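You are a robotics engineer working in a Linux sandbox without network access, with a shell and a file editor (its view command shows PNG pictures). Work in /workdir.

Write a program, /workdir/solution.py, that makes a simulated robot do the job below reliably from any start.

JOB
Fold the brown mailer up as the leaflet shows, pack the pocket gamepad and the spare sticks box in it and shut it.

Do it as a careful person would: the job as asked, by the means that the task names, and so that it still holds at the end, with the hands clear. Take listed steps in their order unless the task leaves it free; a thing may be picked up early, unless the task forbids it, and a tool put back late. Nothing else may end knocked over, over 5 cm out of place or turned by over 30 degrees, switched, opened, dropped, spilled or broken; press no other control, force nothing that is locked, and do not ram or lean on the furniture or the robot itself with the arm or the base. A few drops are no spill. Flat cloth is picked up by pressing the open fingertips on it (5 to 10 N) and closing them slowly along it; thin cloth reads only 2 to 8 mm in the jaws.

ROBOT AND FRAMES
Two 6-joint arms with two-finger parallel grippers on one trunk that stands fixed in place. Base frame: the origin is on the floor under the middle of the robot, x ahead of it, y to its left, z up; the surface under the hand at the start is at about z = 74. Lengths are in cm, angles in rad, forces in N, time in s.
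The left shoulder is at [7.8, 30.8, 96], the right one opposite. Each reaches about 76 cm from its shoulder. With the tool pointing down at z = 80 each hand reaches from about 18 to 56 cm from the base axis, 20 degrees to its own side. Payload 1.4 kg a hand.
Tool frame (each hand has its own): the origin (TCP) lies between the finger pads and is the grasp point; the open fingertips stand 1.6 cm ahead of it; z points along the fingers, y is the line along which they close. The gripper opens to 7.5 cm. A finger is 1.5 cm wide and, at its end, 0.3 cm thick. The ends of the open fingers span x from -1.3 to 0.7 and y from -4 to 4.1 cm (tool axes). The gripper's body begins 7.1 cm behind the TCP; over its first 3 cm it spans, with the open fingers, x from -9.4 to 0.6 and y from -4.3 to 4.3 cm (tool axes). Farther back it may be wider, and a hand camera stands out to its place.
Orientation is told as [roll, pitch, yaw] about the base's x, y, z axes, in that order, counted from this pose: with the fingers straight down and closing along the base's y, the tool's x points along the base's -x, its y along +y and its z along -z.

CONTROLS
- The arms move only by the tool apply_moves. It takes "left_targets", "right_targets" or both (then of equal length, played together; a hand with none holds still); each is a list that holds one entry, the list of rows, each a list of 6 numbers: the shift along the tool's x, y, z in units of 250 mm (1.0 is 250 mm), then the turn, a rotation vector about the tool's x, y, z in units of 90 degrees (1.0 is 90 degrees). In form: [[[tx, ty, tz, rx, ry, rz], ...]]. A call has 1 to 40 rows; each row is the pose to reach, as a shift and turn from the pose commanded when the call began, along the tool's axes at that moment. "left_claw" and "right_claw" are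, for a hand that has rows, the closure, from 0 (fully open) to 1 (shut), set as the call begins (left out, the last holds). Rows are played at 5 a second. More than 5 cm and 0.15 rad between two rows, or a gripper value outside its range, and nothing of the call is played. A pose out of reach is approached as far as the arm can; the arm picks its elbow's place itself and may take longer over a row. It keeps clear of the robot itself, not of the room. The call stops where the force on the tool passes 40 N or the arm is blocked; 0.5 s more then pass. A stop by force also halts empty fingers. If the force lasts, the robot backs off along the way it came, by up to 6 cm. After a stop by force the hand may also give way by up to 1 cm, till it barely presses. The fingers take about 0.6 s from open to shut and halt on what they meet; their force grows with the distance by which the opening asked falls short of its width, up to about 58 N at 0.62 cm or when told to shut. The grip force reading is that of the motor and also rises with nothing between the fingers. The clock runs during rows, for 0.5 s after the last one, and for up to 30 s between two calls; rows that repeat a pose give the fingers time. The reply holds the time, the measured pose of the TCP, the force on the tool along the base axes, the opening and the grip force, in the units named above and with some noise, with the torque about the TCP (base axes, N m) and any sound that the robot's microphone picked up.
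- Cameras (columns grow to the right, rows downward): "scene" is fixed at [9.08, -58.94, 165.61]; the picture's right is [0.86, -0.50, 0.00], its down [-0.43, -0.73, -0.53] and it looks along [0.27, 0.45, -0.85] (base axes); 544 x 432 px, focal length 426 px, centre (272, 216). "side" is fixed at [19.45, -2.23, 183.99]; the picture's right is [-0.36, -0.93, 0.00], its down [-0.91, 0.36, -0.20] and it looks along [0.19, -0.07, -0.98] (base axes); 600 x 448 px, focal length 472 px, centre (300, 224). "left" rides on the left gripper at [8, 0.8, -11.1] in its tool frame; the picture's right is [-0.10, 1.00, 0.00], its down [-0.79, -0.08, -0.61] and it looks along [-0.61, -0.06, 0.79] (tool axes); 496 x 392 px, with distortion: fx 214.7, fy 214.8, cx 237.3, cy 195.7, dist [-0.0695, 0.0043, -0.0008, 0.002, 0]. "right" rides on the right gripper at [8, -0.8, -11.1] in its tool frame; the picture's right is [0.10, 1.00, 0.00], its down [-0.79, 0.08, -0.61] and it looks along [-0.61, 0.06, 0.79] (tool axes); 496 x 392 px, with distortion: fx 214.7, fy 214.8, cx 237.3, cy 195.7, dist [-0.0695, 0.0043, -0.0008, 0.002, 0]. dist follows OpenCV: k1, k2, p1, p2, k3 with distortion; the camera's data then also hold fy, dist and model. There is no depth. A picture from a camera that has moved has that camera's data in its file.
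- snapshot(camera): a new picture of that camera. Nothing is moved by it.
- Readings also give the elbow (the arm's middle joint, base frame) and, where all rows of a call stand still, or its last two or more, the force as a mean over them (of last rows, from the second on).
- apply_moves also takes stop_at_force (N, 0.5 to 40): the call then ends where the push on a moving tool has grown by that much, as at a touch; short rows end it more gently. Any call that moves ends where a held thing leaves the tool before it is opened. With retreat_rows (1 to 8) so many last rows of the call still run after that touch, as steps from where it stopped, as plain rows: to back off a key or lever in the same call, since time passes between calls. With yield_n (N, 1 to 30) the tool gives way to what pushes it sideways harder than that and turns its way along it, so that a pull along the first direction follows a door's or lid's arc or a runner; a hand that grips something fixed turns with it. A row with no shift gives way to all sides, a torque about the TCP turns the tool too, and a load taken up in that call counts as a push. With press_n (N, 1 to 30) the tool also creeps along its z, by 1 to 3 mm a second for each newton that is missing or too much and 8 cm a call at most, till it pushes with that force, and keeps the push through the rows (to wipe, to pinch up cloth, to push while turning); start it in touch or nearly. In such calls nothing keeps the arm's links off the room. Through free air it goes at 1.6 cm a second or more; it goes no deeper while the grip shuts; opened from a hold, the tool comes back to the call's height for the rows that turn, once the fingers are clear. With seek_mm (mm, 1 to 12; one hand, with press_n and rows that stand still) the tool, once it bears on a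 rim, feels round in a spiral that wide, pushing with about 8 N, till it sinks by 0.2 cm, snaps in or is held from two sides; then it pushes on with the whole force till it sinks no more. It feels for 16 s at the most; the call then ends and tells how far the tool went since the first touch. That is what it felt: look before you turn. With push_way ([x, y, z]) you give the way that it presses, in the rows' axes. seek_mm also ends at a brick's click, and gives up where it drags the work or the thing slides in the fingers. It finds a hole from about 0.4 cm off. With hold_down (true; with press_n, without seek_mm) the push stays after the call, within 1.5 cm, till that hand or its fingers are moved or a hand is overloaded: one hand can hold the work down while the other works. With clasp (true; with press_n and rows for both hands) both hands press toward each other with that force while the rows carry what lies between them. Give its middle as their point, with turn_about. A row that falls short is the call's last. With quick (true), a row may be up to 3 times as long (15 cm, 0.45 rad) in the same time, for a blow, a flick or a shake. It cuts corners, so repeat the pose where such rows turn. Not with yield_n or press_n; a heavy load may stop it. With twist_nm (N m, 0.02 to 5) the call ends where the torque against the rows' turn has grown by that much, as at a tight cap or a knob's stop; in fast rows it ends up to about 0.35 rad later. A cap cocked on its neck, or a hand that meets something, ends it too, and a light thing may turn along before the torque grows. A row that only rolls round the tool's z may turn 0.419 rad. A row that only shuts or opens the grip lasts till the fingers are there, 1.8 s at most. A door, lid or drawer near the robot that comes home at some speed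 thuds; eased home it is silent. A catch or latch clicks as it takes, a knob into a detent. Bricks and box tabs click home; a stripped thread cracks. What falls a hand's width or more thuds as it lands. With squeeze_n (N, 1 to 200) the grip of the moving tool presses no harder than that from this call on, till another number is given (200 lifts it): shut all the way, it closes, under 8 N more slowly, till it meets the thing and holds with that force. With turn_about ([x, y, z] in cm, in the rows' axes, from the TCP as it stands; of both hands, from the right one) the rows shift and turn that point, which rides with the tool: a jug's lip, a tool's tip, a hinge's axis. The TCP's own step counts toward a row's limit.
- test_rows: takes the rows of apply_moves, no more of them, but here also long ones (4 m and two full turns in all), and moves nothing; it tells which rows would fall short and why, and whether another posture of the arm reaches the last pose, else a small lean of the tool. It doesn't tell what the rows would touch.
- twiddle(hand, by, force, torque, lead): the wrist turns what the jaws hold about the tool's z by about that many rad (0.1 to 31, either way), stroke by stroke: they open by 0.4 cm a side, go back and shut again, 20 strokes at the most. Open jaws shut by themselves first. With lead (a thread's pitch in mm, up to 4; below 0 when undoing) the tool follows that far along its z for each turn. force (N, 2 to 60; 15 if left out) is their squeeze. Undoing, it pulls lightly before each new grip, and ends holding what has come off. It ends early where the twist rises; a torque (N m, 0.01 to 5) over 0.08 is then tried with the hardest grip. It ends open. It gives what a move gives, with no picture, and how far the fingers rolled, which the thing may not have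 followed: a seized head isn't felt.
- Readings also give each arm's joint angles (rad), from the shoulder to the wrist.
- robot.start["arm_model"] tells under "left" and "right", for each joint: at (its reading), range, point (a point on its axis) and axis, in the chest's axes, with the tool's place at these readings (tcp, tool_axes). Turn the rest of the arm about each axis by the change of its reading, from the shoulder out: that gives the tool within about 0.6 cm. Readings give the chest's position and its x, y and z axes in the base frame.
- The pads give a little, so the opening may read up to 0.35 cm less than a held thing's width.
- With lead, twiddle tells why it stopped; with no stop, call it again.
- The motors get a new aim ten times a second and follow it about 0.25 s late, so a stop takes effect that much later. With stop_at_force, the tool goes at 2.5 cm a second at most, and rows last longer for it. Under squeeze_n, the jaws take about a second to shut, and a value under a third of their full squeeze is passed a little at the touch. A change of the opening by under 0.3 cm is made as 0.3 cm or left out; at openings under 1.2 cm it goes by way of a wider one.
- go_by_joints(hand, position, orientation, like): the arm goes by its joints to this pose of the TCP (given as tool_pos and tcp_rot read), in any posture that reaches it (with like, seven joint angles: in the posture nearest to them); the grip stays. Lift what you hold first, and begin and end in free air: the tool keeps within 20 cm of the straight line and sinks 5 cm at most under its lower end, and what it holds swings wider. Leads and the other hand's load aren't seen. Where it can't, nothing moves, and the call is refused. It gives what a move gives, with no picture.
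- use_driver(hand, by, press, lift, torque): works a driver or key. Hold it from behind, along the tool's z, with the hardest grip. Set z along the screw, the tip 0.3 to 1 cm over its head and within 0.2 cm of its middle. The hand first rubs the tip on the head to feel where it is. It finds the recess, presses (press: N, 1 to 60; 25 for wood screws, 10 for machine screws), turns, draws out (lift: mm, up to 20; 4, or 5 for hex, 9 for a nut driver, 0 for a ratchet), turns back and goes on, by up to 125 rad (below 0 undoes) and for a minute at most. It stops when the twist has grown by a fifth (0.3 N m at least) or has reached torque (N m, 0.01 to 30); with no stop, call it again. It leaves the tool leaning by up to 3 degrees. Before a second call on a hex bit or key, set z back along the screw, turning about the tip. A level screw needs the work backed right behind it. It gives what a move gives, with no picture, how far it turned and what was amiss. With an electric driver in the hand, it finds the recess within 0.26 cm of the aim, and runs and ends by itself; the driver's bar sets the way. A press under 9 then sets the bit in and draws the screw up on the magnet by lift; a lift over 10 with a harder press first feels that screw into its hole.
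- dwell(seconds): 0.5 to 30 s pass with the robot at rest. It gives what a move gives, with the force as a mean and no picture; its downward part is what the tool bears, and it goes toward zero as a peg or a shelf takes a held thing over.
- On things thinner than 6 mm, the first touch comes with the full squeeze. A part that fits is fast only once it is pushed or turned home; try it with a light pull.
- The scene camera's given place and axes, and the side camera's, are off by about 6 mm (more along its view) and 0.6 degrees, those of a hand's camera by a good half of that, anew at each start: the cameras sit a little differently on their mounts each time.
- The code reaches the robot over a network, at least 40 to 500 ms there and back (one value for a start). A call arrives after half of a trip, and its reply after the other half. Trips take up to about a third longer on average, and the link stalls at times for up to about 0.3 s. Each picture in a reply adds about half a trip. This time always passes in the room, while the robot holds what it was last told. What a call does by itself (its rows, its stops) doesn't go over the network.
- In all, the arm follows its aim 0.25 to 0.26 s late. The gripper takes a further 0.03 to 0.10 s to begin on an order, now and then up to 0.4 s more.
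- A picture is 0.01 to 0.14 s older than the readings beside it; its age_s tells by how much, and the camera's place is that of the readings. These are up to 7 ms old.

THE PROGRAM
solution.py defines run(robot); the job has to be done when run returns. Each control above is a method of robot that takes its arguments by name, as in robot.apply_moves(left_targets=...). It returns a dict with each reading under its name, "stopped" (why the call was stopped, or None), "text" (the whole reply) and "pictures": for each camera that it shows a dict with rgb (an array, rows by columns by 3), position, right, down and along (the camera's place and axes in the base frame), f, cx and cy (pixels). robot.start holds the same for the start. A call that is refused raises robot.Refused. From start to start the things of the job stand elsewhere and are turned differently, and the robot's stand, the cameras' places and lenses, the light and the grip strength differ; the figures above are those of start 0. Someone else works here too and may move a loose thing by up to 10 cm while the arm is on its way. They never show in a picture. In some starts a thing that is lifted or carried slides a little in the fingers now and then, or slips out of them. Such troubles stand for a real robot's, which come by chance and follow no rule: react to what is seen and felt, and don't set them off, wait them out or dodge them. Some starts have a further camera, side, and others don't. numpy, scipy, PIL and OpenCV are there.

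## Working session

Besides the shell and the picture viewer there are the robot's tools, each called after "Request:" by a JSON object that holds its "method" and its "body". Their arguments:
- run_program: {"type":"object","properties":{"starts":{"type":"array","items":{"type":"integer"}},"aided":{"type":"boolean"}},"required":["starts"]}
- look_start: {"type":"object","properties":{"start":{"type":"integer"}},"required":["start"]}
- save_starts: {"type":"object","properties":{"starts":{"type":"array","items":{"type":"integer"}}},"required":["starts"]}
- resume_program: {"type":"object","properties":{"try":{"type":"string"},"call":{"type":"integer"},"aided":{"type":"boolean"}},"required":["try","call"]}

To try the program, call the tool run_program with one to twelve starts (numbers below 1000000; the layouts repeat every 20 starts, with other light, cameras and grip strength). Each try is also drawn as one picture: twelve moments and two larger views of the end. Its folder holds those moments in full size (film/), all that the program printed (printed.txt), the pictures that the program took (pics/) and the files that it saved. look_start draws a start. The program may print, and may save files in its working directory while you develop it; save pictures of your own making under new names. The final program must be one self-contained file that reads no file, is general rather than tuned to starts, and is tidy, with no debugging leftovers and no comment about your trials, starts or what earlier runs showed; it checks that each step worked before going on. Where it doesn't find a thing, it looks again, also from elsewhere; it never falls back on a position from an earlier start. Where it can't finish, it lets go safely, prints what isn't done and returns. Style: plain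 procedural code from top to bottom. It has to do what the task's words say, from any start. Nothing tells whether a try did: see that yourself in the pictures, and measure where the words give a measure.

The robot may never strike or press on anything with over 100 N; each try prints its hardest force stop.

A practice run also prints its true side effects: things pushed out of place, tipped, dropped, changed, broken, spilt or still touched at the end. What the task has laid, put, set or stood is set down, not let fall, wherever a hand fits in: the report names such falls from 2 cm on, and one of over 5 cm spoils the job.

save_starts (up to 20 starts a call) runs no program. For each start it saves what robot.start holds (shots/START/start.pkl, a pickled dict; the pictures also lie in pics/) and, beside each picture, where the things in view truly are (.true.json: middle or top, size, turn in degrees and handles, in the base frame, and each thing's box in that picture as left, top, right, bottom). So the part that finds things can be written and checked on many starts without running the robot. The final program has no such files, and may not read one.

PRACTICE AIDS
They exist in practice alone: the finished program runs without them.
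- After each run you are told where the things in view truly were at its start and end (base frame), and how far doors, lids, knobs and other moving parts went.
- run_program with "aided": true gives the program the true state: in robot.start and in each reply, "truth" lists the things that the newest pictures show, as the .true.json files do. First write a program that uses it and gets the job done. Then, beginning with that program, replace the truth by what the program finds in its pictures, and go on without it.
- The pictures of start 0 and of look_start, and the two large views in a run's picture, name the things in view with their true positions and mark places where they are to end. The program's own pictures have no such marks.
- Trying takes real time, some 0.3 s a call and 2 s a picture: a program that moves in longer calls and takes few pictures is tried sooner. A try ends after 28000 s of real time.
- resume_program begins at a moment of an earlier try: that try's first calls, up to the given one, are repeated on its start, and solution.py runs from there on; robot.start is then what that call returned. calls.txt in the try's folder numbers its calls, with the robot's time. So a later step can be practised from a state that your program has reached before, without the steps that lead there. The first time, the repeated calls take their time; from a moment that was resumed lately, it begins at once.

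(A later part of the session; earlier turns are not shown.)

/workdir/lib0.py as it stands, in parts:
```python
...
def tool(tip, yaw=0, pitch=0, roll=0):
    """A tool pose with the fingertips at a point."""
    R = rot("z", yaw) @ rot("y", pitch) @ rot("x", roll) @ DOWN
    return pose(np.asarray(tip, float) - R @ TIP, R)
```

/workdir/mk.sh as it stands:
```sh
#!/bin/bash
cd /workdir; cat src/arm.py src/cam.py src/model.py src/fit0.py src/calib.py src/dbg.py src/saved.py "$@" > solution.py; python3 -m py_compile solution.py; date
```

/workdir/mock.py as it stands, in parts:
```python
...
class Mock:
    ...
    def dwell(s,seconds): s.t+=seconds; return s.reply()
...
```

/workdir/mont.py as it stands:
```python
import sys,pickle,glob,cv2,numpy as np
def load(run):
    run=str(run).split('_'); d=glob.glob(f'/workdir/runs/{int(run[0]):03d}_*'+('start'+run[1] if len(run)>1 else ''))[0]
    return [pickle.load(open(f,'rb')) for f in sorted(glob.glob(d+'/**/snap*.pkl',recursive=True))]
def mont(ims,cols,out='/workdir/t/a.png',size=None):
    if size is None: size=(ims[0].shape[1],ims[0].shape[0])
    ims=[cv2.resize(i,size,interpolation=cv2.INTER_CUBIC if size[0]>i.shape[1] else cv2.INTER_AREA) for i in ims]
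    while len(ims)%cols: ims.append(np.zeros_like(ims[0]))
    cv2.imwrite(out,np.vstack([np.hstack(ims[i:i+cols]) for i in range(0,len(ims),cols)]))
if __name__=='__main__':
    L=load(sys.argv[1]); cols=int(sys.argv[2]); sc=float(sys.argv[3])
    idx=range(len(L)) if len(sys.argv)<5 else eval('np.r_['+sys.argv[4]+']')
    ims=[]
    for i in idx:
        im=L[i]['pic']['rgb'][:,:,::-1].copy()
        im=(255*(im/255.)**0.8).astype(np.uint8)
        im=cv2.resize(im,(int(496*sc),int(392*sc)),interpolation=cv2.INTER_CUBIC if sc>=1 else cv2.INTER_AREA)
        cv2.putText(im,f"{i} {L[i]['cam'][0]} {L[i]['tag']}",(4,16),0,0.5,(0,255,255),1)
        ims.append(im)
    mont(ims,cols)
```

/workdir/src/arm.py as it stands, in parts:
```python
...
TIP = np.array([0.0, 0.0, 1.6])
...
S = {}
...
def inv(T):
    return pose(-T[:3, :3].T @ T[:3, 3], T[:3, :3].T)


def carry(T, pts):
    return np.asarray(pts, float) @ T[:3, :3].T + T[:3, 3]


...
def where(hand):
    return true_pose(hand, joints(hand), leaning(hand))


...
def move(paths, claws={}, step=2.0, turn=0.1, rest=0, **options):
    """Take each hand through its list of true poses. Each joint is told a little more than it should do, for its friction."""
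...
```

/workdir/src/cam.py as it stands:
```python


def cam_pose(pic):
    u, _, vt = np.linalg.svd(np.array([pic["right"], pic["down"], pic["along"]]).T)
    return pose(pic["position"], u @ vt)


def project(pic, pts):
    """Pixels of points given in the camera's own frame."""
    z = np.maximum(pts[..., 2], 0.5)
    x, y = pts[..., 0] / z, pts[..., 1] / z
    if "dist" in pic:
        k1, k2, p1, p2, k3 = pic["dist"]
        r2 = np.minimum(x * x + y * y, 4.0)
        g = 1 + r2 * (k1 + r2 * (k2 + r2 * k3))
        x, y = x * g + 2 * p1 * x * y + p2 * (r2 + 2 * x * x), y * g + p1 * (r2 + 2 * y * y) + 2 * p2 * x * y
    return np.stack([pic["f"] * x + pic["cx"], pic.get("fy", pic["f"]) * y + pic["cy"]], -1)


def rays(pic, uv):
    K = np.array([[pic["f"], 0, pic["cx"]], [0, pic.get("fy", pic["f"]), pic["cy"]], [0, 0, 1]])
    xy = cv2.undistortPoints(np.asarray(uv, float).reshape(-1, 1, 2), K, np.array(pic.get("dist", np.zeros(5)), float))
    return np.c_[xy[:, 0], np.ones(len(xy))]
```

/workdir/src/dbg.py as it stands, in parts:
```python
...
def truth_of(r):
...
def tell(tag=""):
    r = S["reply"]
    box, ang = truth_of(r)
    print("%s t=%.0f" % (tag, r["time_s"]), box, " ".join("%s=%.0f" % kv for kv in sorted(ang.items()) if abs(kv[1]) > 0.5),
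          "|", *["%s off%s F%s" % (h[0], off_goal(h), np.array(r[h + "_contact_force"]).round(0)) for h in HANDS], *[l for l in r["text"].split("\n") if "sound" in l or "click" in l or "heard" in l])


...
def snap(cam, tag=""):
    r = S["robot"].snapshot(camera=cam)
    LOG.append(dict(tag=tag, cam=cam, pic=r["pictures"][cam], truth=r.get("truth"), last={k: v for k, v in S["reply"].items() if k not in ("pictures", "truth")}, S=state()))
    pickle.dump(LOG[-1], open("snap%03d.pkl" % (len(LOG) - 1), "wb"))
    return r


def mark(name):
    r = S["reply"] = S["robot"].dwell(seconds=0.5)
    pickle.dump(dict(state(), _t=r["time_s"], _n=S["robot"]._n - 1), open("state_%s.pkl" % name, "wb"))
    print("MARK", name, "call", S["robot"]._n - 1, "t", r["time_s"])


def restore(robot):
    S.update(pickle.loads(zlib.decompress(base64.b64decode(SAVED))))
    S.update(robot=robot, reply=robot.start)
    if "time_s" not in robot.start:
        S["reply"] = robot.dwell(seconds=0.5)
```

View /workdir/t/a.png

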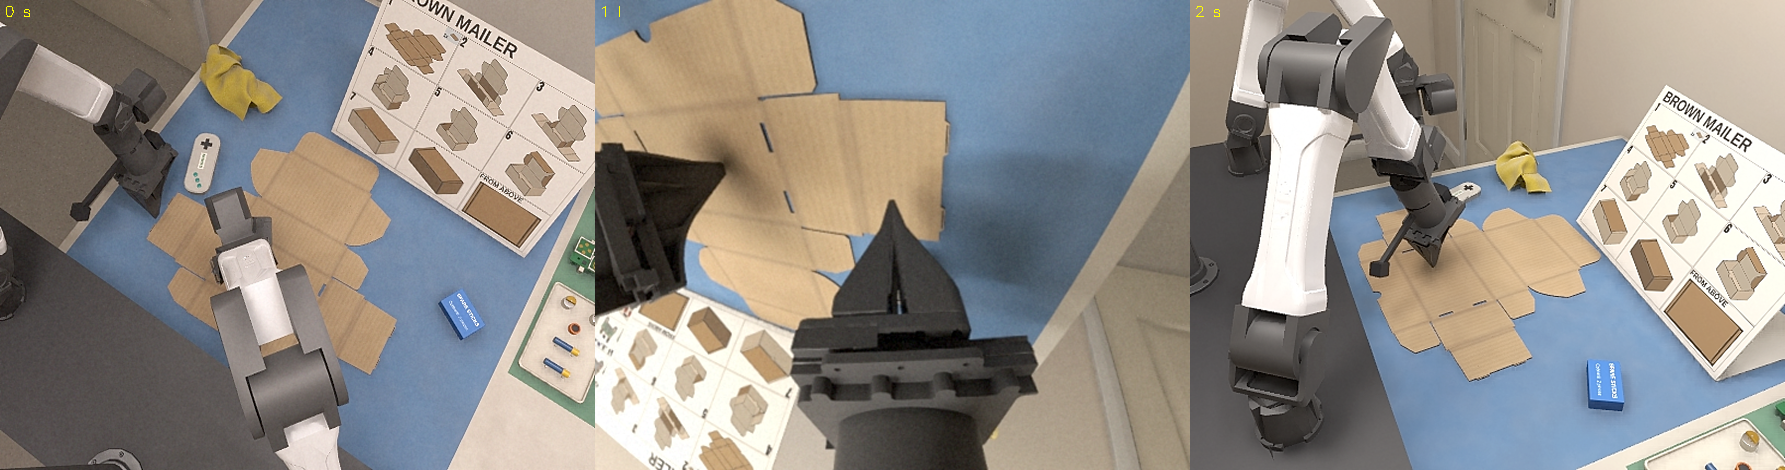

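```bash
cd /workdir && cat > src/e5.py <<'EOF'


import time
def run(robot):
    restore(robot)
    B = S["box"]
    roll = -20
    def L(y, z):
        return B @ tool((0, y, z), 0, 0, roll)
    def pos(h="left"):
        return carry(inv(B) @ where(h), TIP)
    move({"right": [B @ tool((0, 3, 2), 30, -25)], "left": [L(24, 2)]}, {"left": 1, "right": 1}, step=3, turn=0.13)
    move({"right": [B @ tool((0, 3, -1.0), 30, -25)], "left": [L(23.8, 1.0)]}, step=0.4)
    snap("side"); tell("down")
    def at(a, r):
        return L(16.5 + r * np.cos(np.radians(a)), 0.15 + r * np.sin(np.radians(a)))
    for roll, z in ((-20, 0.15), (0, 0.1), (-40, 0.2)):
        move({"left": [L(23.8, 1.0)]})
        move({"left": [L(23.6, z)]}, step=0.3); print("low", pos())
        move({"left": [L(22.9, z)]}, step=0.3); tell("in %s" % pos())
        move({"left": [L(22.0, z)]}, step=0.3); tell("push %s" % pos())
        for a in (5, 12, 25, 45):
            move({"left": [at(a, 5.5)]}, step=0.4)
            tell("arc %d %s" % (a, pos()))
        if max(truth_of(S["reply"])[1].values()) > 5:
            break
    snap("left"); snap("scene")
    move({"left": [at(45, 9)]})
    tell("released")
    S["reply"] = robot.dwell(seconds=2); tell("later")
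    mark("a")
EOF
./mk.sh src/e5.py && python3 mock.py
```

```text
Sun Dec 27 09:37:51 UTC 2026
 -0.27  0.57] F[ 0. -1. -1.] r off[-0.44 -0.39 -0.8 ] F[1. 0. 1.]
arc 25 [ 0.39 21.23  3.04] t=15 None  | l off[ 0.4  -0.24  0.56] F[ 0. -1. -1.] r off[-0.44 -0.39 -0.8 ] F[1. 0. 1.]
arc 45 [ 0.37 20.24  4.58] t=17 None  | l off[ 0.37 -0.14  0.54] F[ 0. -1. -1.] r off[-0.44 -0.39 -0.8 ] F[1. 0. 1.]
Traceback (most recent call last):
  File "/workdir/mock.py", line 37, in <module>
    with contextlib.redirect_stdout(buf): P.run(m)
                                          ~~~~~^^^
  File "/workdir/solution.py", line 505, in run
    if max(truth_of(S["reply"])[1].values()) > 5:
       ~~~^^^^^^^^^^^^^^^^^^^^^^^^^^^^^^^^^^
ValueError: max() iterable argument is empty
```

Request:
{"method": "resume_program", "body": {"try": "005_start12", "call": 41, "aided": true}}

```text
start 12: the program ran to its end; ended at 79 s after 24 calls; force stops 0; side effects: pk mailer is still touched; picture: runs/011_start12/film.png
truly, at the start (base frame, cm): brown mailer middle [32.8, -0.5, 74.1], turned -87.0 degrees; pocket gamepad middle [43.8, 21.8, 74.8], turned -158.0 degrees; brown mailer inside top [33.2, -0.5, 74.3], turned -87.0 degrees; spare sticks box middle [45.4, -32.0, 75.0], turned -119.0 degrees; brown mailer right wall top middle [33.5, -17.0, 74.1], turned to 0.0 degrees (shut 90.0, open 0.0); brown mailer right inner wall middle [33.6, -20.4, 74.1], turned to 0.0 degrees (shut 90.0, open 0.0); brown mailer left wall top middle [32.0, 15.9, 74.1], turned to 0.0 degrees (shut 90.0, open 0.0); brown mailer right outer wall middle [33.3, -13.5, 74.1], turned to -0.0 degrees (shut 90.0, open 0.0); brown mailer left inner wall middle [31.9, 19.4, 74.1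], turned to 0.0 degrees (shut 90.0, open 0.0); brown mailer left outer wall middle [32.2, 12.5, 74.1], turned to -0.0 degrees (shut 90.0, open 0.0); brown mailer left back ear middle [40.9, 11.8, 74.1], turned to 0.0 degrees (shut 90.0, open 0.0); brown mailer right back ear middle [41.9, -12.1, 74.1], turned to 0.0 degrees (shut 90.0, open 0.0); brown mailer right front ear middle [24.6, -12.9, 74.1], turned to -0.0 degrees (shut 90.0, open 0.0); brown mailer left front ear middle [23.6, 11.1, 74.1], turned to -0.0 degrees (shut 90.0, open 0.0); brown mailer left lid wing middle [49.8, 11.3, 74.1], turned to 0.0 degrees (shut 90.0, open 0.0); brown mailer right lid wing middle [50.7, -10.8, 74.1], turned to 0.0 degrees (shut 90.0, open 0.0)
truly, at the end (base frame, cm): brown mailer middle [32.8, -0.5, 74.1], turned -88.0 degrees; pocket gamepad middle [43.8, 21.8, 74.8], turned -158.0 degrees; brown mailer inside top [33.2, -0.5, 74.3], turned -88.0 degrees; spare sticks box middle [45.4, -32.0, 75.0], turned -119.0 degrees; brown mailer left inner wall middle [32.0, 19.4, 74.2], turned to -0.6 degrees (shut 90.0, open 0.0); brown mailer front wall middle [24.1, -0.9, 74.2], turned to 0.1 degrees (shut 90.0, open 0.0); brown mailer back wall middle [41.6, -0.1, 74.1], turned to 0.0 degrees (shut 90.0, open 0.0); brown mailer left wall top middle [32.1, 16.0, 74.2], turned to -0.5 degrees (shut 90.0, open 0.0); brown mailer left outer wall middle [32.3, 12.5, 74.2], turned to 0.6 degrees (shut 90.0, open 0.0); brown mailer left front ear middle [23.6, 11.1, 74.2], turned to 0.0 degrees (shut 90.0, open 0.0); brown mailer left back ear middle [41.0, 11.9, 74.1], turned to 0.0 degrees (shut 90.0, open 0.0); brown mailer right outer wall middle [33.4, -13.5, 74.2],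 turned to 0.0 degrees (shut 90.0, open 0.0); brown mailer right front ear middle [24.7, -12.8, 74.2], turned to 0.0 degrees (shut 90.0, open 0.0); brown mailer right back ear middle [42.0, -12.1, 74.2], turned to 0.0 degrees (shut 90.0, open 0.0); brown mailer lid middle [50.2, 0.3, 74.2], turned to -0.0 degrees (shut 90.0, open 0.0); brown mailer right wall top middle [33.5, -17.0, 74.2], turned to -0.0 degrees (shut 90.0, open 0.0)
truly, parts that move: brown mailer right wall top turns from 90 (shut) to 0 (open) degrees: 0 at the start, 0 to 0 on the way, -0 at the end; brown mailer right inner wall turns from 90 (shut) to 0 (open) degrees: 0 at the start, 0 to 0 on the way, 0 at the end; brown mailer left wall top turns from 90 (shut) to 0 (open) degrees: 0 at the start, -0.5 to 11.2 on the way, -0.5 at the end; brown mailer right outer wall turns from 90 (shut) to 0 (open) degrees: -0 at the start, -0 to -0 on the way, 0 at the end; brown mailer left inner wall turns from 90 (shut) to 0 (open) degrees: 0 at the start, -0.6 to 10.6 on the way, -0.6 at the end; brown mailer left outer wall turns from 90 (shut) to 0 (open) degrees: -0 at the start, -0 to 7.4 on the way, 0.6 at the end; brown mailer left back ear turns from 90 (shut) to 0 (open) degrees: 0 at the start, 0 to 0 on the way, 0 at the end; brown mailer right back ear turns from 90 (shut) to 0 (open) degrees: 0 at the start, 0 to 0 on the way, 0 at the end
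down t=50 [32.8 -0.5 74.1  2.   0. ]  | l off[-0.19  0.01 -0.05] F[1. 0. 2.] r off[-0.31 -0.06  1.44] F[-2. -4. 13.]
low [-0.28 23.6   0.06]
in [-0.3  23.53  0.05] t=54 [32.8 -0.5 74.1  2.   0. ]  | l off[-0.33  0.62 -0.1 ] F[-1.  5.  7.] r off[-0.28 -0.09  1.44] F[-3. -4. 14.]
push [-0.2  23.44  0.07] t=55 [32.8 -0.5 74.1  2.   0. ]  | l off[-0.25  1.43 -0.08] F[ 1.  9. 10.] r off[-0.25 -0.11  1.44] F[-2. -5. 14.]
arc 5 [-0.09 22.82  0.48] t=56 [32.8 -0.5 74.1  3.   0. ]  | l off[-0.13  0.84 -0.15] F[ 4.  1. -2.] r off[-0.23 -0.1   1.45] F[-3. -3. 14.]
arc 12 [-0.   22.13  1.13] t=58 [32.8 -0.5 74.1  3.   0. ]  | l off[-0.01  0.25 -0.16] F[ 1. -0. -4.] r off[-0.3   0.07  1.49] F[-3. -4. 14.]
arc 25 [ 0.11 21.9   2.22] t=59 [32.8 -0.5 74.1  3.   0. ]  | l off[ 0.09  0.42 -0.25] F[ 1.  1. -2.] r off[-0.3   0.07  1.49] F[-3. -4. 15.]
arc 45 [ 0.05 20.73  3.87] t=61 [32.8 -0.5 74.1  3.   0. ]  | l off[ 0.03  0.35 -0.17] F[ 1.  0. -3.] r off[-0.28  0.06  1.5 ] F[-4. -4. 14.]
low [-0.31 23.64  0.04]
in [-0.15 23.2   0.07] t=66 [32.8 -0.5 74.1  2.   0. ]  | l off[-0.16  0.29 -0.03] F[-3.  2.  2.] r off[-0.28  0.05  1.5 ] F[-3. -4. 14.]
push [-0.11 23.1   0.1 ] t=67 [32.8 -0.5 74.1  2.   0. ]  | l off[-0.15  1.1  -0.  ] F[-1.  4.  5.] r off[-0.24  0.02  1.5 ] F[-3. -3. 15.]
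arc 5 [-0.27 23.16  0.36] t=68 [32.8 -0.5 74.1  2.   0. ] outerL=1 | l off[-0.31  1.17 -0.27] F[-1.  3. -3.] r off[-0.24  0.02  1.5 ] F[-3. -4. 15.]
arc 12 [-0.24 23.09  1.2 ] t=70 [32.8 -0.5 74.1  2.   0. ] innerL=2 outerL=3 topL=2 | l off[-0.29  1.2  -0.09] F[-2.  4. -2.] r off[-0.24  0.02  1.5 ] F[-4. -4. 14.]
arc 25 [-0.28 22.86  2.3 ] t=71 [32.8 -0.5 74.1  2.   0. ] innerL=4 outerL=6 topL=5 | l off[-0.34  1.36 -0.17] F[-0.  4. -2.] r off[-0.24  0.02  1.5 ] F[-4. -5. 14.]
arc 45 [-0.18 22.17  4.08] t=73 [32.8 -0.5 74.1  2.   0. ] innerL=11 outerL=7 topL=11 | l off[-0.25  1.77  0.04] F[-0.  5. -0.] r off[-0.24  0.02  1.5 ] F[-3. -4. 14.]
released t=75 [32.8 -0.5 74.1  2.   0. ] innerL=-1 outerL=1 | l off[-0.09  0.46 -0.1 ] F[ 0. -1. -1.] r off[-0.14 -0.11  1.46] F[-3. -4. 14.]
later t=78 [32.8 -0.5 74.1  2.   0. ] innerL=-1 outerL=1 | l off[-0.09  0.46 -0.1 ] F[ 0. -2. -2.] r off[-0.21  0.06  1.51] F[-3. -4. 15.]
MARK a call 24 t 79.3
```

```bash
cd /workdir && cat > src/e5.py <<'EOF'


import time
def run(robot):
    restore(robot)
    B = S["box"]
    def L(y, z):
        return B @ tool((8.3, y, z), 0, 0, 0)
    def pos(h="left"):
        return carry(inv(B) @ where(h), TIP)
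    move({"right": [B @ tool((8.5, 1, 2), 30, -25, 15)], "left": [L(15.6, 2)]}, {"left": 1, "right": 1}, step=3, turn=0.13)
    move({"right": [B @ tool((8.5, 1, -1.0), 30, -25, 15)], "left": [L(15.4, 1.0)]}, step=0.4)
    snap("left"); tell("down")
    def at(a, r, d=0.35):
        a = np.radians(a)
        return L(9.5 + r * np.cos(a) + d * np.sin(a), 0.15 + r * np.sin(a) - d * np.cos(a))
    move({"left": [L(15.3, 0.15)]}, step=0.3); print("low", pos())
    move({"left": [L(13.9, 0.15)]}, step=0.3); tell("push %s" % pos())
    for a in (15, 30, 45, 60):
        move({"left": [at(a, 4.2, 0)]}, step=0.4)
        tell("arc %d %s" % (a, pos()))
    snap("left")
    for a0, a1 in ((60, 75), (75, 90), (90, 120), (120, 150), (150, 178), (178, 178)):
        move({"left": [at(a, 3.7) for a in np.arange(min(a0, 70), a1 + 1, 5)]}, step=0.8)
        tell("fold %d %s" % (a1, pos()))
        if a0 == a1:
            S["reply"] = robot.dwell(seconds=5); tell("held")
        move({"left": [at(a, 3.7) for a in np.arange(a1, 49, -10)]}, step=0.8)
        tell("back %s" % pos())
    snap("left")
    move({"left": [at(45, 9)]})
    tell("released")
    S["reply"] = robot.dwell(seconds=4); tell("later")
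    mark("a")
EOF
./mk.sh src/e5.py && python3 mock.py
```

```text
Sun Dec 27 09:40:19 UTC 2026
mock ok: time 64 calls 29
left min [0.22 0.12 1.32 0.69 1.58 0.23] max [0.58 0.96 2.08 0.92 1.62 0.65]
right min [0.26 0.1  1.72 0.14 1.3  0.  ] max [0.62 0.82 2.1  0.89 1.54 0.2 ]
  NEAR (12, 'arms') (1.5, 'plate', 'plate')
  NEAR (13, 'arms') (1.5, 'plate', 'plate')
  NEAR (14, 'arms') (0.7, 'plate', 'plate')
  NEAR (15, 'arms') (0.7, 'plate', 'plate')
  NEAR (16, 'arms') (0.1, 'plate', 'plate')
  NEAR (17, 'arms') (0.1, 'plate', 'plate')
  NEAR (18, 'arms') (0.0, 'f1-1', 'f2+1')
  NEAR (19, 'arms') (0.0, 'f1-1', 'f2+1')
  NEAR (20, 'arms') (0.0, 'f1-1', 'f2+1')
  NEAR (21, 'arms') (0.0, 'motor', 'j6')
  NEAR (22, 'arms') (0.0, 'f1-1', 'f2+1')
  NEAR (24, 'arms') (0.0, 'motor', 'j6')
```

Request:
{"method": "resume_program", "body": {"try": "005_start12", "call": 41, "aided": true}}

```text
start 12: the program ran to its end; ended at 100 s after 27 calls; force stops 0; side effects: pk mailer back is still touched; picture: runs/012_start12/film.png
truly, at the start (base frame, cm): brown mailer middle [32.8, -0.5, 74.1], turned -87.0 degrees; pocket gamepad middle [43.8, 21.8, 74.8], turned -158.0 degrees; brown mailer inside top [33.2, -0.5, 74.3], turned -87.0 degrees; spare sticks box middle [45.4, -32.0, 75.0], turned -119.0 degrees; brown mailer right wall top middle [33.5, -17.0, 74.1], turned to 0.0 degrees (shut 90.0, open 0.0); brown mailer right inner wall middle [33.6, -20.4, 74.1], turned to 0.0 degrees (shut 90.0, open 0.0); brown mailer left wall top middle [32.0, 15.9, 74.1], turned to 0.0 degrees (shut 90.0, open 0.0); brown mailer right outer wall middle [33.3, -13.5, 74.1], turned to -0.0 degrees (shut 90.0, open 0.0); brown mailer left inner wall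 middle [31.9, 19.4, 74.1], turned to 0.0 degrees (shut 90.0, open 0.0); brown mailer left outer wall middle [32.2, 12.5, 74.1], turned to -0.0 degrees (shut 90.0, open 0.0); brown mailer left back ear middle [40.9, 11.8, 74.1], turned to 0.0 degrees (shut 90.0, open 0.0); brown mailer right back ear middle [41.9, -12.1, 74.1], turned to 0.0 degrees (shut 90.0, open 0.0); brown mailer right front ear middle [24.6, -12.9, 74.1], turned to -0.0 degrees (shut 90.0, open 0.0); brown mailer left front ear middle [23.6, 11.1, 74.1], turned to -0.0 degrees (shut 90.0, open 0.0); brown mailer left lid wing middle [49.8, 11.3, 74.1], turned to 0.0 degrees (shut 90.0, open 0.0); brown mailer right lid wing middle [50.7, -10.8, 74.1], turned to 0.0 degrees (shut 90.0, open 0.0)
truly, at the end (base frame, cm): brown mailer middle [33.1, -0.1, 74.2], turned -87.0 degrees; pocket gamepad middle [43.8, 21.8, 74.8], turned -158.0 degrees; brown mailer inside top [33.5, -0.1, 74.3], turned -87.0 degrees; spare sticks box middle [45.4, -32.0, 75.0], turned -119.0 degrees; brown mailer back wall middle [41.9, 0.3, 74.1], turned to 0.0 degrees (shut 90.0, open 0.0); brown mailer left back ear middle [41.3, 10.6, 76.5], turned to 69.8 degrees (shut 90.0, open 0.0); brown mailer lid middle [50.5, 0.7, 74.2], turned to 0.0 degrees (shut 90.0, open 0.0); brown mailer left wall top middle [32.4, 16.4, 74.2], turned to -0.0 degrees (shut 90.0, open 0.0); brown mailer left outer wall middle [32.5, 12.9, 74.2], turned to 0.0 degrees (shut 90.0, open 0.0); brown mailer left inner wall middle [32.2, 19.8, 74.2], turned to -0.0 degrees (shut 90.0, open 0.0); brown mailer right back ear middle [42.3, -11.7, 74.2], turned to 0.0 degrees (shut 90.0, open 0.0); brown mailer left lid wing middle [50.1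, 11.7, 74.2], turned to 0.1 degrees (shut 90.0, open 0.0); brown mailer right lid wing middle [51.1, -10.3, 74.2], turned to 0.0 degrees (shut 90.0, open 0.0); brown mailer right outer wall middle [33.7, -13.1, 74.2], turned to 0.0 degrees (shut 90.0, open 0.0); brown mailer front wall middle [24.3, -0.5, 74.2], turned to -0.0 degrees (shut 90.0, open 0.0); brown mailer tuck flap middle [58.8, 1.1, 74.2], turned to -0.0 degrees (shut 90.0, open 0.0)
truly, parts that move: brown mailer right wall top turns from 90 (shut) to 0 (open) degrees: 0 at the start, 0 to 0 on the way, 0 at the end; brown mailer right inner wall turns from 90 (shut) to 0 (open) degrees: 0 at the start, 0 to 0 on the way, 0 at the end; brown mailer left wall top turns from 90 (shut) to 0 (open) degrees: 0 at the start, 0 to 0 on the way, -0 at the end; brown mailer right outer wall turns from 90 (shut) to 0 (open) degrees: -0 at the start, -0 to -0 on the way, 0 at the end; brown mailer left inner wall turns from 90 (shut) to 0 (open) degrees: 0 at the start, 0 to 0 on the way, -0 at the end; brown mailer left outer wall turns from 90 (shut) to 0 (open) degrees: -0 at the start, -0 to 0.1 on the way, 0 at the end; brown mailer left back ear turns from 90 (shut) to 0 (open) degrees: 0 at the start, 0 to 121.9 on the way, 69.8 at the end; brown mailer right back ear turns from 90 (shut) to 0 (open) degrees: 0 at the start, 0 to 0 on the way, 0 at the end
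.31  2.19  0.1 ] F[2. 0. 1.] r off[0.2  0.32 1.59] F[-2. -4. 11.]
fold 120 [8.05 8.32 5.1 ] t=69 [33.  -0.2 74.2  3.   0. ] backL=108 | l off[-0.26  0.36  1.57] F[-4.  3.  6.] r off[0.17 0.35 1.59] F[-2. -3.  9.]
back [ 8.12 13.3   4.18] t=72 [33.  -0.2 74.2  3.   0. ] backL=52 | l off[-0.23  1.15  1.42] F[2. 1. 4.] r off[0.21 0.38 1.61] F[-3. -3. 11.]
move cut short: left hand out of reach, approached as far as the arm can: row 16 (row 16: the arm would meet the other arm; short by 0.6 cm and 0.017 rad)
fold 150 [8.   8.11 5.02] t=76 [33.  -0.2 74.2  3.   0. ] backL=109 | l off[0. 0. 0.] F[-4.  8.  9.] r off[0.22 0.37 1.63] F[-1. -3.  9.]
move cut short: left hand out of reach, approached as far as the arm can: row 1 (row 1: the arm would meet the other arm; short by 1.7 cm and 0.017 rad)
back [8.   8.11 5.02] t=77 [33.  -0.2 74.2  3.   0. ] backL=109 | l off[0. 0. 0.] F[-4.  6.  8.] r off[0.25 0.28 1.54] F[-1. -2.  9.]
move cut short: left hand out of reach, approached as far as the arm can: row 12 (row 12: the arm would meet the other arm; short by 0.5 cm and 0.0 rad)
fold 178 [8.04 7.16 4.51] t=80 [33.1 -0.2 74.2  3.   0. ] backL=122 | l off[0. 0. 0.] F[-4.  5. 12.] r off[0.28 0.38 1.62] F[-3. -4.  8.]
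move cut short: left hand out of reach, approached as far as the arm can: row 1 (row 1: the arm would meet the other arm; short by 1.3 cm and 0.017 rad)
back [8.04 7.15 4.51] t=81 [33.1 -0.2 74.2  3.   0. ] backL=122 | l off[0. 0. 0.] F[-4.  6. 11.] r off[0.28 0.38 1.62] F[-1. -5.  8.]
move cut short: left hand out of reach, approached as far as the arm can: row 12 (row 12: the arm would meet the other arm; short by 0.4 cm and 0.0 rad)
fold 178 [ 8.2  10.21  0.56] t=84 [33.1 -0.1 74.2  3.   0. ] backL=109 | l off[0. 0. 0.] F[-2.  3.  1.] r off[0.33 0.43 1.65] F[-2. -3. 10.]
held t=90 [33.1 -0.1 74.2  3.   0. ] backL=109 | l off[ 0.04 -0.11  0.04] F[-3.  3.  1.] r off[0.29 0.4  1.56] F[-1. -4. 10.]
move cut short: left hand out of reach, approached as far as the arm can: row 1 (row 1: the arm would meet the other arm; short by 1.1 cm and 0.017 rad)
back [ 8.24 10.13  0.6 ] t=91 [33.1 -0.1 74.2  3.   0. ] backL=109 | l off[0. 0. 0.] F[-4.  2.  1.] r off[0.29 0.4  1.56] F[-1. -4.  9.]
released t=93 [33.1 -0.1 74.2  3.   0. ] backL=70 | l off[-0.37 -0.13 -0.52] F[ 4. -2. -2.] r off[0.3  0.4  1.56] F[-0. -3.  9.]
later t=98 [33.1 -0.1 74.2  3.   0. ] backL=70 | l off[-0.33 -0.03 -0.52] F[ 3. -1. -0.] r off[0.27 0.5  1.57] F[-1. -3. 10.]
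MARK a call 27 t 99.4
```

```bash
cd /workdir && head -14 runs/012_start12/printed.txt | cut -c1-200; python3 mont.py 12 3 1.2
```

```text
down t=50 [33.  -0.2 74.2  3.   0. ]  | l off[-0.08  0.02 -0.02] F[0. 0. 2.] r off[0.16 0.33 1.56] F[-1. -3.  9.]
low [ 8.07 15.46  0.07]
push [ 8.   15.2   0.05] t=53 [33.  -0.2 74.2  3.   0. ]  | l off[-0.35  1.29 -0.1 ] F[-4.  5.  3.] r off[0.15 0.37 1.57] F[-1. -4. 10.]
arc 15 [ 8.05 15.16  0.74] t=54 [33.  -0.2 74.2  3.   0. ] backL=7 | l off[-0.32  1.59 -0.5 ] F[ 4.  0. -3.] r off[0.15 0.37 1.57] F[-0. -3. 10.]
arc 30 [ 8.04 14.87  1.7 ] t=56 [33.  -0.2 74.2  3.   0. ] backL=18 | l off[-0.33  1.72 -0.55] F[ 0.  4. -2.] r off[0.15 0.37 1.57] F[-2. -2. 10.]
arc 45 [ 8.05 14.39  2.82] t=57 [33.  -0.2 74.2  3.   0. ] backL=31 | l off[-0.33  1.91 -0.3 ] F[-1.  4. -1.] r off[0.15 0.37 1.57] F[-1. -3. 10.]
arc 60 [ 8.06 13.73  3.61] t=59 [33.  -0.2 74.2  3.   0. ] backL=42 | l off[-0.33  2.12 -0.18] F[-1.  5.  1.] r off[0.15 0.37 1.57] F[-3. -4. 10.]
fold 75 [ 8.03 13.41  3.89] t=61 [33.  -0.2 74.2  3.   0. ] backL=47 | l off[-0.38  2.6   0.26] F[-2.  7.  3.] r off[0.12 0.41 1.59] F[-3. -3. 10.]
back [ 8.09 14.11  3.16] t=62 [33.  -0.2 74.2  3.   0. ] backL=37 | l off[-0.3   2.19  0.18] F[3. 1. 1.] r off[0.12 0.41 1.59] F[-2. -4. 10.]
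fold 90 [ 8.01 12.19  4.72] t=64 [33.  -0.2 74.2  3.   0. ] backL=63 | l off[-0.38  2.33  0.87] F[-4.  6.  5.] r off[0.2  0.32 1.59] F[-2. -4. 10.]
back [ 8.08 14.35  2.86] t=66 [33.  -0.2 74.2  3.   0. ] backL=33 | l off[-0.31  2.19  0.1 ] F[2. 0. 1.] r off[0.2  0.32 1.59] F[-2. -4. 11.]
fold 120 [8.05 8.32 5.1 ] t=69 [33.  -0.2 74.2  3.   0. ] backL=108 | l off[-0.26  0.36  1.57] F[-4.  3.  6.] r off[0.17 0.35 1.59] F[-2. -3.  9.]
back [ 8.12 13.3   4.18] t=72 [33.  -0.2 74.2  3.   0. ] backL=52 | l off[-0.23  1.15  1.42] F[2. 1. 4.] r off[0.21 0.38 1.61] F[-3. -3. 11.]
move cut short: left hand out of reach, approached as far as the arm can: row 16 (row 16: the arm would meet the other arm; short by 0.6 cm and 0.017 rad)
```

View /workdir/t/a.png

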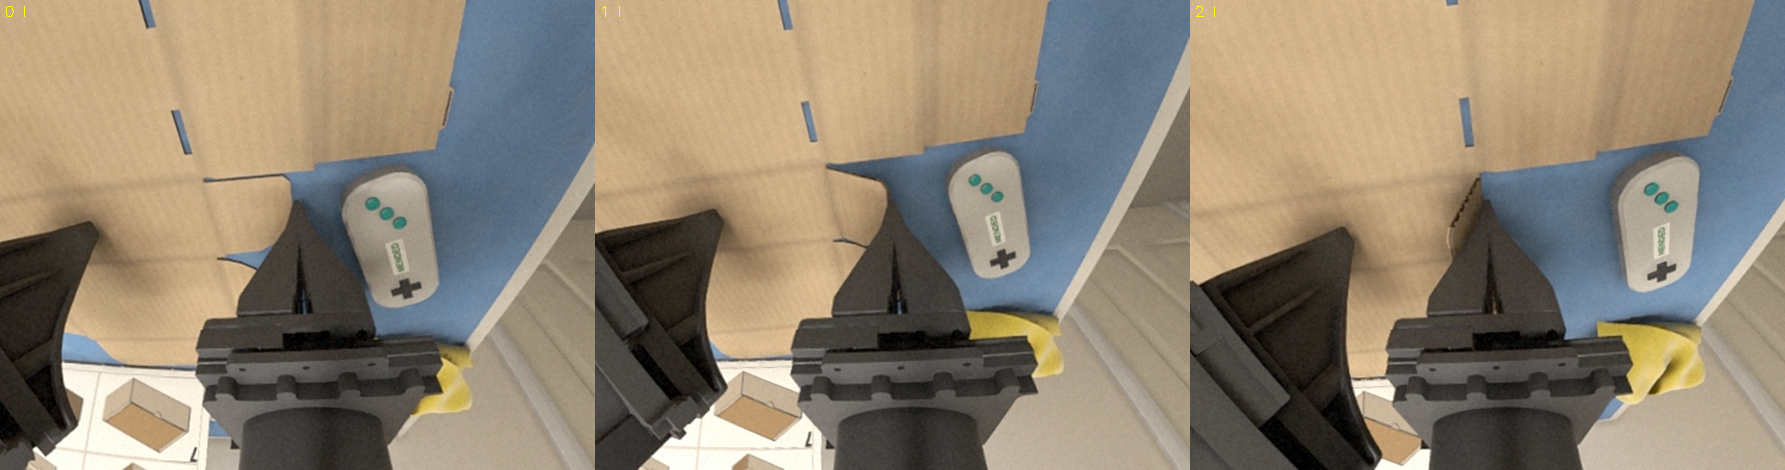

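```bash
cd /workdir && cat > src/e5.py <<'EOF'


import time
def run(robot):
    restore(robot)
    B = S["box"]
    def L(y, z, roll=0):
        return B @ tool((8.3, y, z), 0, 0, roll)
    def pos(h="left"):
        return carry(inv(B) @ where(h), TIP)
    move({"right": [B @ tool((8.5, -7, 2), 0, -10, 10)], "left": [L(15.6, 2)]}, {"left": 1, "right": 1}, step=3, turn=0.13)
    move({"right": [B @ tool((8.5, -7, -1.0), 0, -10, 10)], "left": [L(15.4, 1.0)]}, step=0.4)
    snap("left"); tell("down")
    def at(a, r, d=0.35):
        roll = -np.clip(a - 60, 0, 30)
        a = np.radians(a)
        return L(9.5 + r * np.cos(a) + d * np.sin(a), 0.15 + r * np.sin(a) - d * np.cos(a), roll)
    move({"left": [L(15.3, 0.15), L(14.0, 0.15)]}, step=0.3); tell("push %s" % pos())
    move({"left": [at(a, 4.4, 0) for a in (15, 30, 45, 60)]}, step=0.4); tell("arc %s" % pos())
    move({"left": [at(55, 7.5)]}, step=0.8); tell("free")
    move({"left": [at(0, 7), at(8, 5.8), at(12, 4.0)]}, step=0.8); tell("again %s" % pos())
    for a1, hold in ((90, 0), (90, 0), (90, 8), (120, 0), (150, 0), (180, 0), (195, 0), (195, 8)):
        move({"left": [at(a, 4.0) for a in np.arange(30, a1 + 1, 15)]}, step=0.9, turn=0.14)
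        tell("fold %d %s" % (a1, pos()))
        if hold:
            S["reply"] = robot.dwell(seconds=hold); tell("held")
        move({"left": [at(a, 4.0) for a in np.arange(a1, 14, -15)]}, step=1.5, turn=0.14)
        tell("back %s" % pos())
    S["reply"] = robot.dwell(seconds=8); tell("later")
    mark("a")
EOF
./mk.sh src/e5.py && python3 mock.py
```

```text
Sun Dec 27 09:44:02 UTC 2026
mock ok: time 101 calls 29
left min [0.23 0.13 1.5  0.32 1.11 0.23] max [0.47 0.85 2.08 0.91 1.62 0.54]
right min [0.24 0.12 1.68 0.4  1.45 0.23] max [0.49 0.81 2.08 0.9  1.55 0.41]
```

Request:
{"method": "resume_program", "body": {"try": "005_start12", "call": 41, "aided": true}}

```text
start 12: the program ran to its end; ended at 148 s after 27 calls; force stops 0; side effects: pk mailer back is still touched; picture: runs/013_start12/film.png
truly, at the start (base frame, cm): brown mailer middle [32.8, -0.5, 74.1], turned -87.0 degrees; pocket gamepad middle [43.8, 21.8, 74.8], turned -158.0 degrees; brown mailer inside top [33.2, -0.5, 74.3], turned -87.0 degrees; spare sticks box middle [45.4, -32.0, 75.0], turned -119.0 degrees; brown mailer right wall top middle [33.5, -17.0, 74.1], turned to 0.0 degrees (shut 90.0, open 0.0); brown mailer right inner wall middle [33.6, -20.4, 74.1], turned to 0.0 degrees (shut 90.0, open 0.0); brown mailer left wall top middle [32.0, 15.9, 74.1], turned to 0.0 degrees (shut 90.0, open 0.0); brown mailer right outer wall middle [33.3, -13.5, 74.1], turned to -0.0 degrees (shut 90.0, open 0.0); brown mailer left inner wall middle [31.9, 19.4, 74.1], turned to 0.0 degrees (shut 90.0, open 0.0); brown mailer left outer wall middle [32.2, 12.5, 74.1], turned to -0.0 degrees (shut 90.0, open 0.0); brown mailer left back ear middle [40.9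, 11.8, 74.1], turned to 0.0 degrees (shut 90.0, open 0.0); brown mailer right back ear middle [41.9, -12.1, 74.1], turned to 0.0 degrees (shut 90.0, open 0.0); brown mailer right front ear middle [24.6, -12.9, 74.1], turned to -0.0 degrees (shut 90.0, open 0.0); brown mailer left front ear middle [23.6, 11.1, 74.1], turned to -0.0 degrees (shut 90.0, open 0.0); brown mailer left lid wing middle [49.8, 11.3, 74.1], turned to 0.0 degrees (shut 90.0, open 0.0); brown mailer right lid wing middle [50.7, -10.8, 74.1], turned to 0.0 degrees (shut 90.0, open 0.0)
truly, at the end (base frame, cm): brown mailer middle [32.8, -0.3, 74.2], turned -87.0 degrees; pocket gamepad middle [43.8, 21.8, 74.8], turned -158.0 degrees; brown mailer inside top [33.2, -0.3, 74.3], turned -87.0 degrees; spare sticks box middle [45.4, -32.0, 75.0], turned -119.0 degrees; brown mailer left back ear middle [41.0, 12.0, 74.2], turned to 0.0 degrees (shut 90.0, open 0.0); brown mailer right back ear middle [42.0, -11.9, 74.2], turned to 0.1 degrees (shut 90.0, open 0.0); brown mailer back wall middle [41.6, 0.0, 74.1], turned to 0.0 degrees (shut 90.0, open 0.0); brown mailer left outer wall middle [32.3, 12.6, 74.2], turned to 0.0 degrees (shut 90.0, open 0.0); brown mailer left wall top middle [32.1, 16.1, 74.2], turned to -0.0 degrees (shut 90.0, open 0.0); brown mailer right outer wall middle [33.4, -13.3, 74.2], turned to 0.0 degrees (shut 90.0, open 0.0); brown mailer left lid wing middle [49.8, 11.4, 74.2], turned to 0.0 degrees (shut 90.0, open 0.0); brown mailer right lid wing middle [50.8, -10.6, 74.2], turned to 0.1 degrees (shut 90.0, open 0.0); brown mailer left inner wall middle [32.0, 19.6, 74.2], turned to -0.0 degrees (shut 90.0, open 0.0); brown mailer lid middle [50.3, 0.4, 74.1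], turned to 0.0 degrees (shut 90.0, open 0.0); brown mailer right wall top middle [33.6, -16.8, 74.2], turned to -0.0 degrees (shut 90.0, open 0.0); brown mailer right inner wall middle [33.7, -20.2, 74.2], turned to -0.0 degrees (shut 90.0, open 0.0)
truly, parts that move: brown mailer right wall top turns from 90 (shut) to 0 (open) degrees: 0 at the start, 0 to 0 on the way, -0 at the end; brown mailer right inner wall turns from 90 (shut) to 0 (open) degrees: 0 at the start, 0 to 0 on the way, -0 at the end; brown mailer left wall top turns from 90 (shut) to 0 (open) degrees: 0 at the start, 0 to 0 on the way, -0 at the end; brown mailer right outer wall turns from 90 (shut) to 0 (open) degrees: -0 at the start, -0 to -0 on the way, 0 at the end; brown mailer left inner wall turns from 90 (shut) to 0 (open) degrees: 0 at the start, 0 to 0 on the way, -0 at the end; brown mailer left outer wall turns from 90 (shut) to 0 (open) degrees: -0 at the start, -0 to -0 on the way, 0 at the end; brown mailer left back ear turns from 90 (shut) to 0 (open) degrees: 0 at the start, 0 to 0 on the way, 0 at the end; brown mailer right back ear turns from 90 (shut) to 0 (open) degrees: 0 at the start, 0 to 0.1 on the way, 0.1 at the end
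3. 10.]
back [ 8.08 13.62  0.79] t=66 [32.8 -0.5 74.2  3.   0. ]  | l off[-0.22  0.16 -0.06] F[ 0. -1.  1.] r off[-0.13 -0.1   1.39] F[-2. -2. 11.]
fold 90 [8.16 9.96 3.89] t=69 [32.8 -0.5 74.2  3.   0. ]  | l off[-0.15  0.1  -0.26] F[ 4. -1. -1.] r off[-0.11 -0.09  1.39] F[-2. -3. 10.]
back [ 8.07 13.4   0.78] t=72 [32.8 -0.5 74.2  3.   0. ]  | l off[-0.23 -0.06 -0.07] F[ 0. -1.  1.] r off[-0.13 -0.05  1.4 ] F[-1. -3. 10.]
fold 90 [8.17 9.89 3.96] t=75 [32.8 -0.5 74.2  3.   0. ]  | l off[-0.13  0.03 -0.19] F[ 3.  0. -1.] r off[-0.13 -0.05  1.4 ] F[-2. -4. 11.]
held t=84 [32.8 -0.5 74.2  3.   0. ]  | l off[-0.09  0.14 -0.18] F[ 2. -0. -1.] r off[-0.13 -0.05  1.4 ] F[-1. -3. 11.]
back [ 8.1  13.42  0.69] t=86 [32.8 -0.5 74.2  3.   0. ]  | l off[-0.19 -0.04 -0.16] F[-2.  0.  3.] r off[-0.11 -0.08  1.41] F[-2. -3. 11.]
fold 120 [7.98 7.93 3.63] t=90 [32.8 -0.4 74.2  3.   0. ]  | l off[-0.33  0.11 -0.16] F[-4.  1.  2.] r off[-0.11 -0.08  1.41] F[-2. -3. 11.]
back [ 8.12 13.52  0.81] t=93 [32.8 -0.4 74.2  3.   0. ]  | l off[-0.18  0.06 -0.04] F[-1.  0.  2.] r off[-0.11 -0.08  1.41] F[-2. -4. 11.]
fold 150 [8.18 6.29 2.31] t=97 [32.8 -0.4 74.2  3.   0. ]  | l off[-0.12  0.07 -0.15] F[-2.  1.  1.] r off[-0.09 -0.02  1.42] F[-2. -2. 10.]
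back [ 8.04 13.47  0.76] t=101 [32.8 -0.4 74.2  3.   0. ]  | l off[-0.26  0.   -0.09] F[ 0. -1.  2.] r off[-0.09 -0.02  1.42] F[-2. -2. 11.]
fold 180 [8.2  5.64 0.49] t=106 [32.8 -0.4 74.2  3.   0. ]  | l off[-0.11  0.13 -0.01] F[-2.  1.  1.] r off[-0.09 -0.02  1.42] F[-1. -3. 11.]
back [ 7.98 13.44  0.65] t=110 [32.8 -0.4 74.2  3.   0. ]  | l off[-0.32 -0.03 -0.19] F[-3.  1.  2.] r off[-0.1  -0.    1.42] F[-2. -3. 10.]
fold 195 [8.41 5.58 0.33] t=115 [32.8 -0.4 74.2  3.   0. ]  | l off[0.1  0.04 0.88] F[-1.  3.  8.] r off[-0.09  0.    1.35] F[-1. -2. 10.]
back [ 7.96 13.6   0.79] t=120 [32.8 -0.4 74.2  3.   0. ]  | l off[-0.35  0.13 -0.05] F[-1. -0.  1.] r off[-0.09  0.    1.35] F[-1. -3. 11.]
fold 195 [8.35 5.54 0.33] t=125 [32.8 -0.4 74.2  3.   0. ]  | l off[ 0.05 -0.01  0.87] F[-1.  2.  7.] r off[-0.11  0.03  1.36] F[-1. -2. 10.]
held t=134 [32.8 -0.4 74.2  3.   0. ]  | l off[ 0.01 -0.01  0.88] F[1. 1. 6.] r off[-0.11  0.03  1.36] F[-1. -3. 11.]
back [ 8.21 13.68  0.81] t=138 [32.8 -0.3 74.2  3.   0. ]  | l off[-0.1   0.23 -0.04] F[ 1. -0.  2.] r off[-0.11  0.03  1.36] F[-1. -3. 10.]
later t=147 [32.8 -0.3 74.2  3.   0. ]  | l off[-0.17  0.26 -0.07] F[ 0. -2.  1.] r off[-0.04  0.07  1.4 ] F[-1. -2. 10.]
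MARK a call 27 t 148.0
```

```bash
cd /workdir && cut -c1-170 runs/013_start12/printed.txt
```

```text
down t=49 [32.8 -0.5 74.2  3.   0. ]  | l off[-0.18  0.11  0.  ] F[0. 1. 2.] r off[-0.1  -0.16  1.38] F[-1. -3. 10.]
push [ 8.1  14.9   0.02] t=52 [32.8 -0.5 74.2  3.   0. ]  | l off[-0.24  0.89 -0.13] F[-4.  4.  3.] r off[-0.1  -0.16  1.38] F[-3. -4. 11.]
arc [ 8.31 12.06  3.76] t=55 [32.8 -0.5 74.2  3.   0. ]  | l off[-0.01  0.36 -0.2 ] F[-3.  2.  1.] r off[-0.12 -0.12  1.38] F[-0. -3. 11.]
free t=57 [32.8 -0.5 74.2  3.   0. ]  | l off[ 0.01  0.23 -0.23] F[ 6. -3. -1.] r off[-0.12 -0.12  1.38] F[-0. -2. 11.]
again [ 8.23 13.78  0.47] t=61 [32.8 -0.5 74.2  3.   0. ]  | l off[-0.08  0.29 -0.17] F[-3.  2.  1.] r off[-0.12 -0.12  1.38] F[-1. -2. 11.]
fold 90 [ 8.2  10.03  3.99] t=64 [32.8 -0.5 74.2  3.   0. ]  | l off[-0.11  0.18 -0.16] F[ 5. -1. -2.] r off[-0.13 -0.1   1.39] F[-0. -3. 10.]
back [ 8.08 13.62  0.79] t=66 [32.8 -0.5 74.2  3.   0. ]  | l off[-0.22  0.16 -0.06] F[ 0. -1.  1.] r off[-0.13 -0.1   1.39] F[-2. -2. 11.]
fold 90 [8.16 9.96 3.89] t=69 [32.8 -0.5 74.2  3.   0. ]  | l off[-0.15  0.1  -0.26] F[ 4. -1. -1.] r off[-0.11 -0.09  1.39] F[-2. -3. 10.]
back [ 8.07 13.4   0.78] t=72 [32.8 -0.5 74.2  3.   0. ]  | l off[-0.23 -0.06 -0.07] F[ 0. -1.  1.] r off[-0.13 -0.05  1.4 ] F[-1. -3. 10.]
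fold 90 [8.17 9.89 3.96] t=75 [32.8 -0.5 74.2  3.   0. ]  | l off[-0.13  0.03 -0.19] F[ 3.  0. -1.] r off[-0.13 -0.05  1.4 ] F[-2. -4. 11.]
held t=84 [32.8 -0.5 74.2  3.   0. ]  | l off[-0.09  0.14 -0.18] F[ 2. -0. -1.] r off[-0.13 -0.05  1.4 ] F[-1. -3. 11.]
back [ 8.1  13.42  0.69] t=86 [32.8 -0.5 74.2  3.   0. ]  | l off[-0.19 -0.04 -0.16] F[-2.  0.  3.] r off[-0.11 -0.08  1.41] F[-2. -3. 11.]
fold 120 [7.98 7.93 3.63] t=90 [32.8 -0.4 74.2  3.   0. ]  | l off[-0.33  0.11 -0.16] F[-4.  1.  2.] r off[-0.11 -0.08  1.41] F[-2. -3. 11.]
back [ 8.12 13.52  0.81] t=93 [32.8 -0.4 74.2  3.   0. ]  | l off[-0.18  0.06 -0.04] F[-1.  0.  2.] r off[-0.11 -0.08  1.41] F[-2. -4. 11.]
fold 150 [8.18 6.29 2.31] t=97 [32.8 -0.4 74.2  3.   0. ]  | l off[-0.12  0.07 -0.15] F[-2.  1.  1.] r off[-0.09 -0.02  1.42] F[-2. -2. 10.]
back [ 8.04 13.47  0.76] t=101 [32.8 -0.4 74.2  3.   0. ]  | l off[-0.26  0.   -0.09] F[ 0. -1.  2.] r off[-0.09 -0.02  1.42] F[-2. -2. 11.]
fold 180 [8.2  5.64 0.49] t=106 [32.8 -0.4 74.2  3.   0. ]  | l off[-0.11  0.13 -0.01] F[-2.  1.  1.] r off[-0.09 -0.02  1.42] F[-1. -3. 11.]
back [ 7.98 13.44  0.65] t=110 [32.8 -0.4 74.2  3.   0. ]  | l off[-0.32 -0.03 -0.19] F[-3.  1.  2.] r off[-0.1  -0.    1.42] F[-2. -3. 10.]
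fold 195 [8.41 5.58 0.33] t=115 [32.8 -0.4 74.2  3.   0. ]  | l off[0.1  0.04 0.88] F[-1.  3.  8.] r off[-0.09  0.    1.35] F[-1. -2. 10.]
back [ 7.96 13.6   0.79] t=120 [32.8 -0.4 74.2  3.   0. ]  | l off[-0.35  0.13 -0.05] F[-1. -0.  1.] r off[-0.09  0.    1.35] F[-1. -3. 11.]
fold 195 [8.35 5.54 0.33] t=125 [32.8 -0.4 74.2  3.   0. ]  | l off[ 0.05 -0.01  0.87] F[-1.  2.  7.] r off[-0.11  0.03  1.36] F[-1. -2. 10.]
held t=134 [32.8 -0.4 74.2  3.   0. ]  | l off[ 0.01 -0.01  0.88] F[1. 1. 6.] r off[-0.11  0.03  1.36] F[-1. -3. 11.]
back [ 8.21 13.68  0.81] t=138 [32.8 -0.3 74.2  3.   0. ]  | l off[-0.1   0.23 -0.04] F[ 1. -0.  2.] r off[-0.11  0.03  1.36] F[-1. -3. 10.]
later t=147 [32.8 -0.3 74.2  3.   0. ]  | l off[-0.17  0.26 -0.07] F[ 0. -2.  1.] r off[-0.04  0.07  1.4 ] F[-1. -2. 10.]
MARK a call 27 t 148.0
```

```bash
cd /workdir && cat >> src/dbg.py <<'EOF'


def ang(name):
    return truth_of(S["reply"])[1].get(name, 99.0)
EOF
python3 - <<'EOF'
s=open('/workdir/src/e5.py').read()
a=s.index('    move({"left": [L(15.3'); b=s.index('    for a1, hold')
s=s[:a]+'''    for pre in (1.5, 2.2):
        move({"left": [L(15.4, 1.0), L(15.3, 0.15), L(14.9 - pre, 0.15)]}, step=0.3); tell("push %s" % pos())
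        move({"left": [at(a, 5.4 - pre, 0) for a in (15, 30)]}, step=0.4); tell("arc %s" % pos())
        if ang("backL") > 5:
            break
    else:
        return
'''+s[b:]
s=s.replace("(90, 0), (90, 0), (90, 8), (120, 0), (150, 0), (180, 0), (195, 0), (195, 8)","(90, 0), (90, 0), (90, 8), (120, 0), (150, 0), (180, 0), (195, 0), (195, 8)")
s=s.replace("move({\"left\": [at(a, 4.0) for a in np.arange(a1, 14, -15)]}, step=1.5, turn=0.14)","move({\"left\": [at(a, 4.0) for a in np.arange(a1, 14, -15)] + [at(15, 6.5)]}, step=1.5, turn=0.14)")
s=s.replace("move({\"left\": [at(a, 4.0) for a in np.arange(30, a1 + 1, 15)]}, step=0.9, turn=0.14)","move({\"left\": [at(a, 4.0) for a in np.arange(30 if a1 == 90 and ang('backL') < 35 else 15, a1 + 1, 15)]}, step=1.2, turn=0.14)")
open('/workdir/src/e5.py','w').write(s)
EOF
./mk.sh src/e5.py && python3 mock.py
```

```text
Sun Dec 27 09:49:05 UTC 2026
mock ok: time 93 calls 27
left min [0.23 0.13 1.5  0.32 1.11 0.23] max [0.47 0.85 2.08 0.91 1.62 0.54]
right min [0.24 0.12 1.68 0.4  1.45 0.23] max [0.49 0.81 2.08 0.9  1.55 0.41]
```

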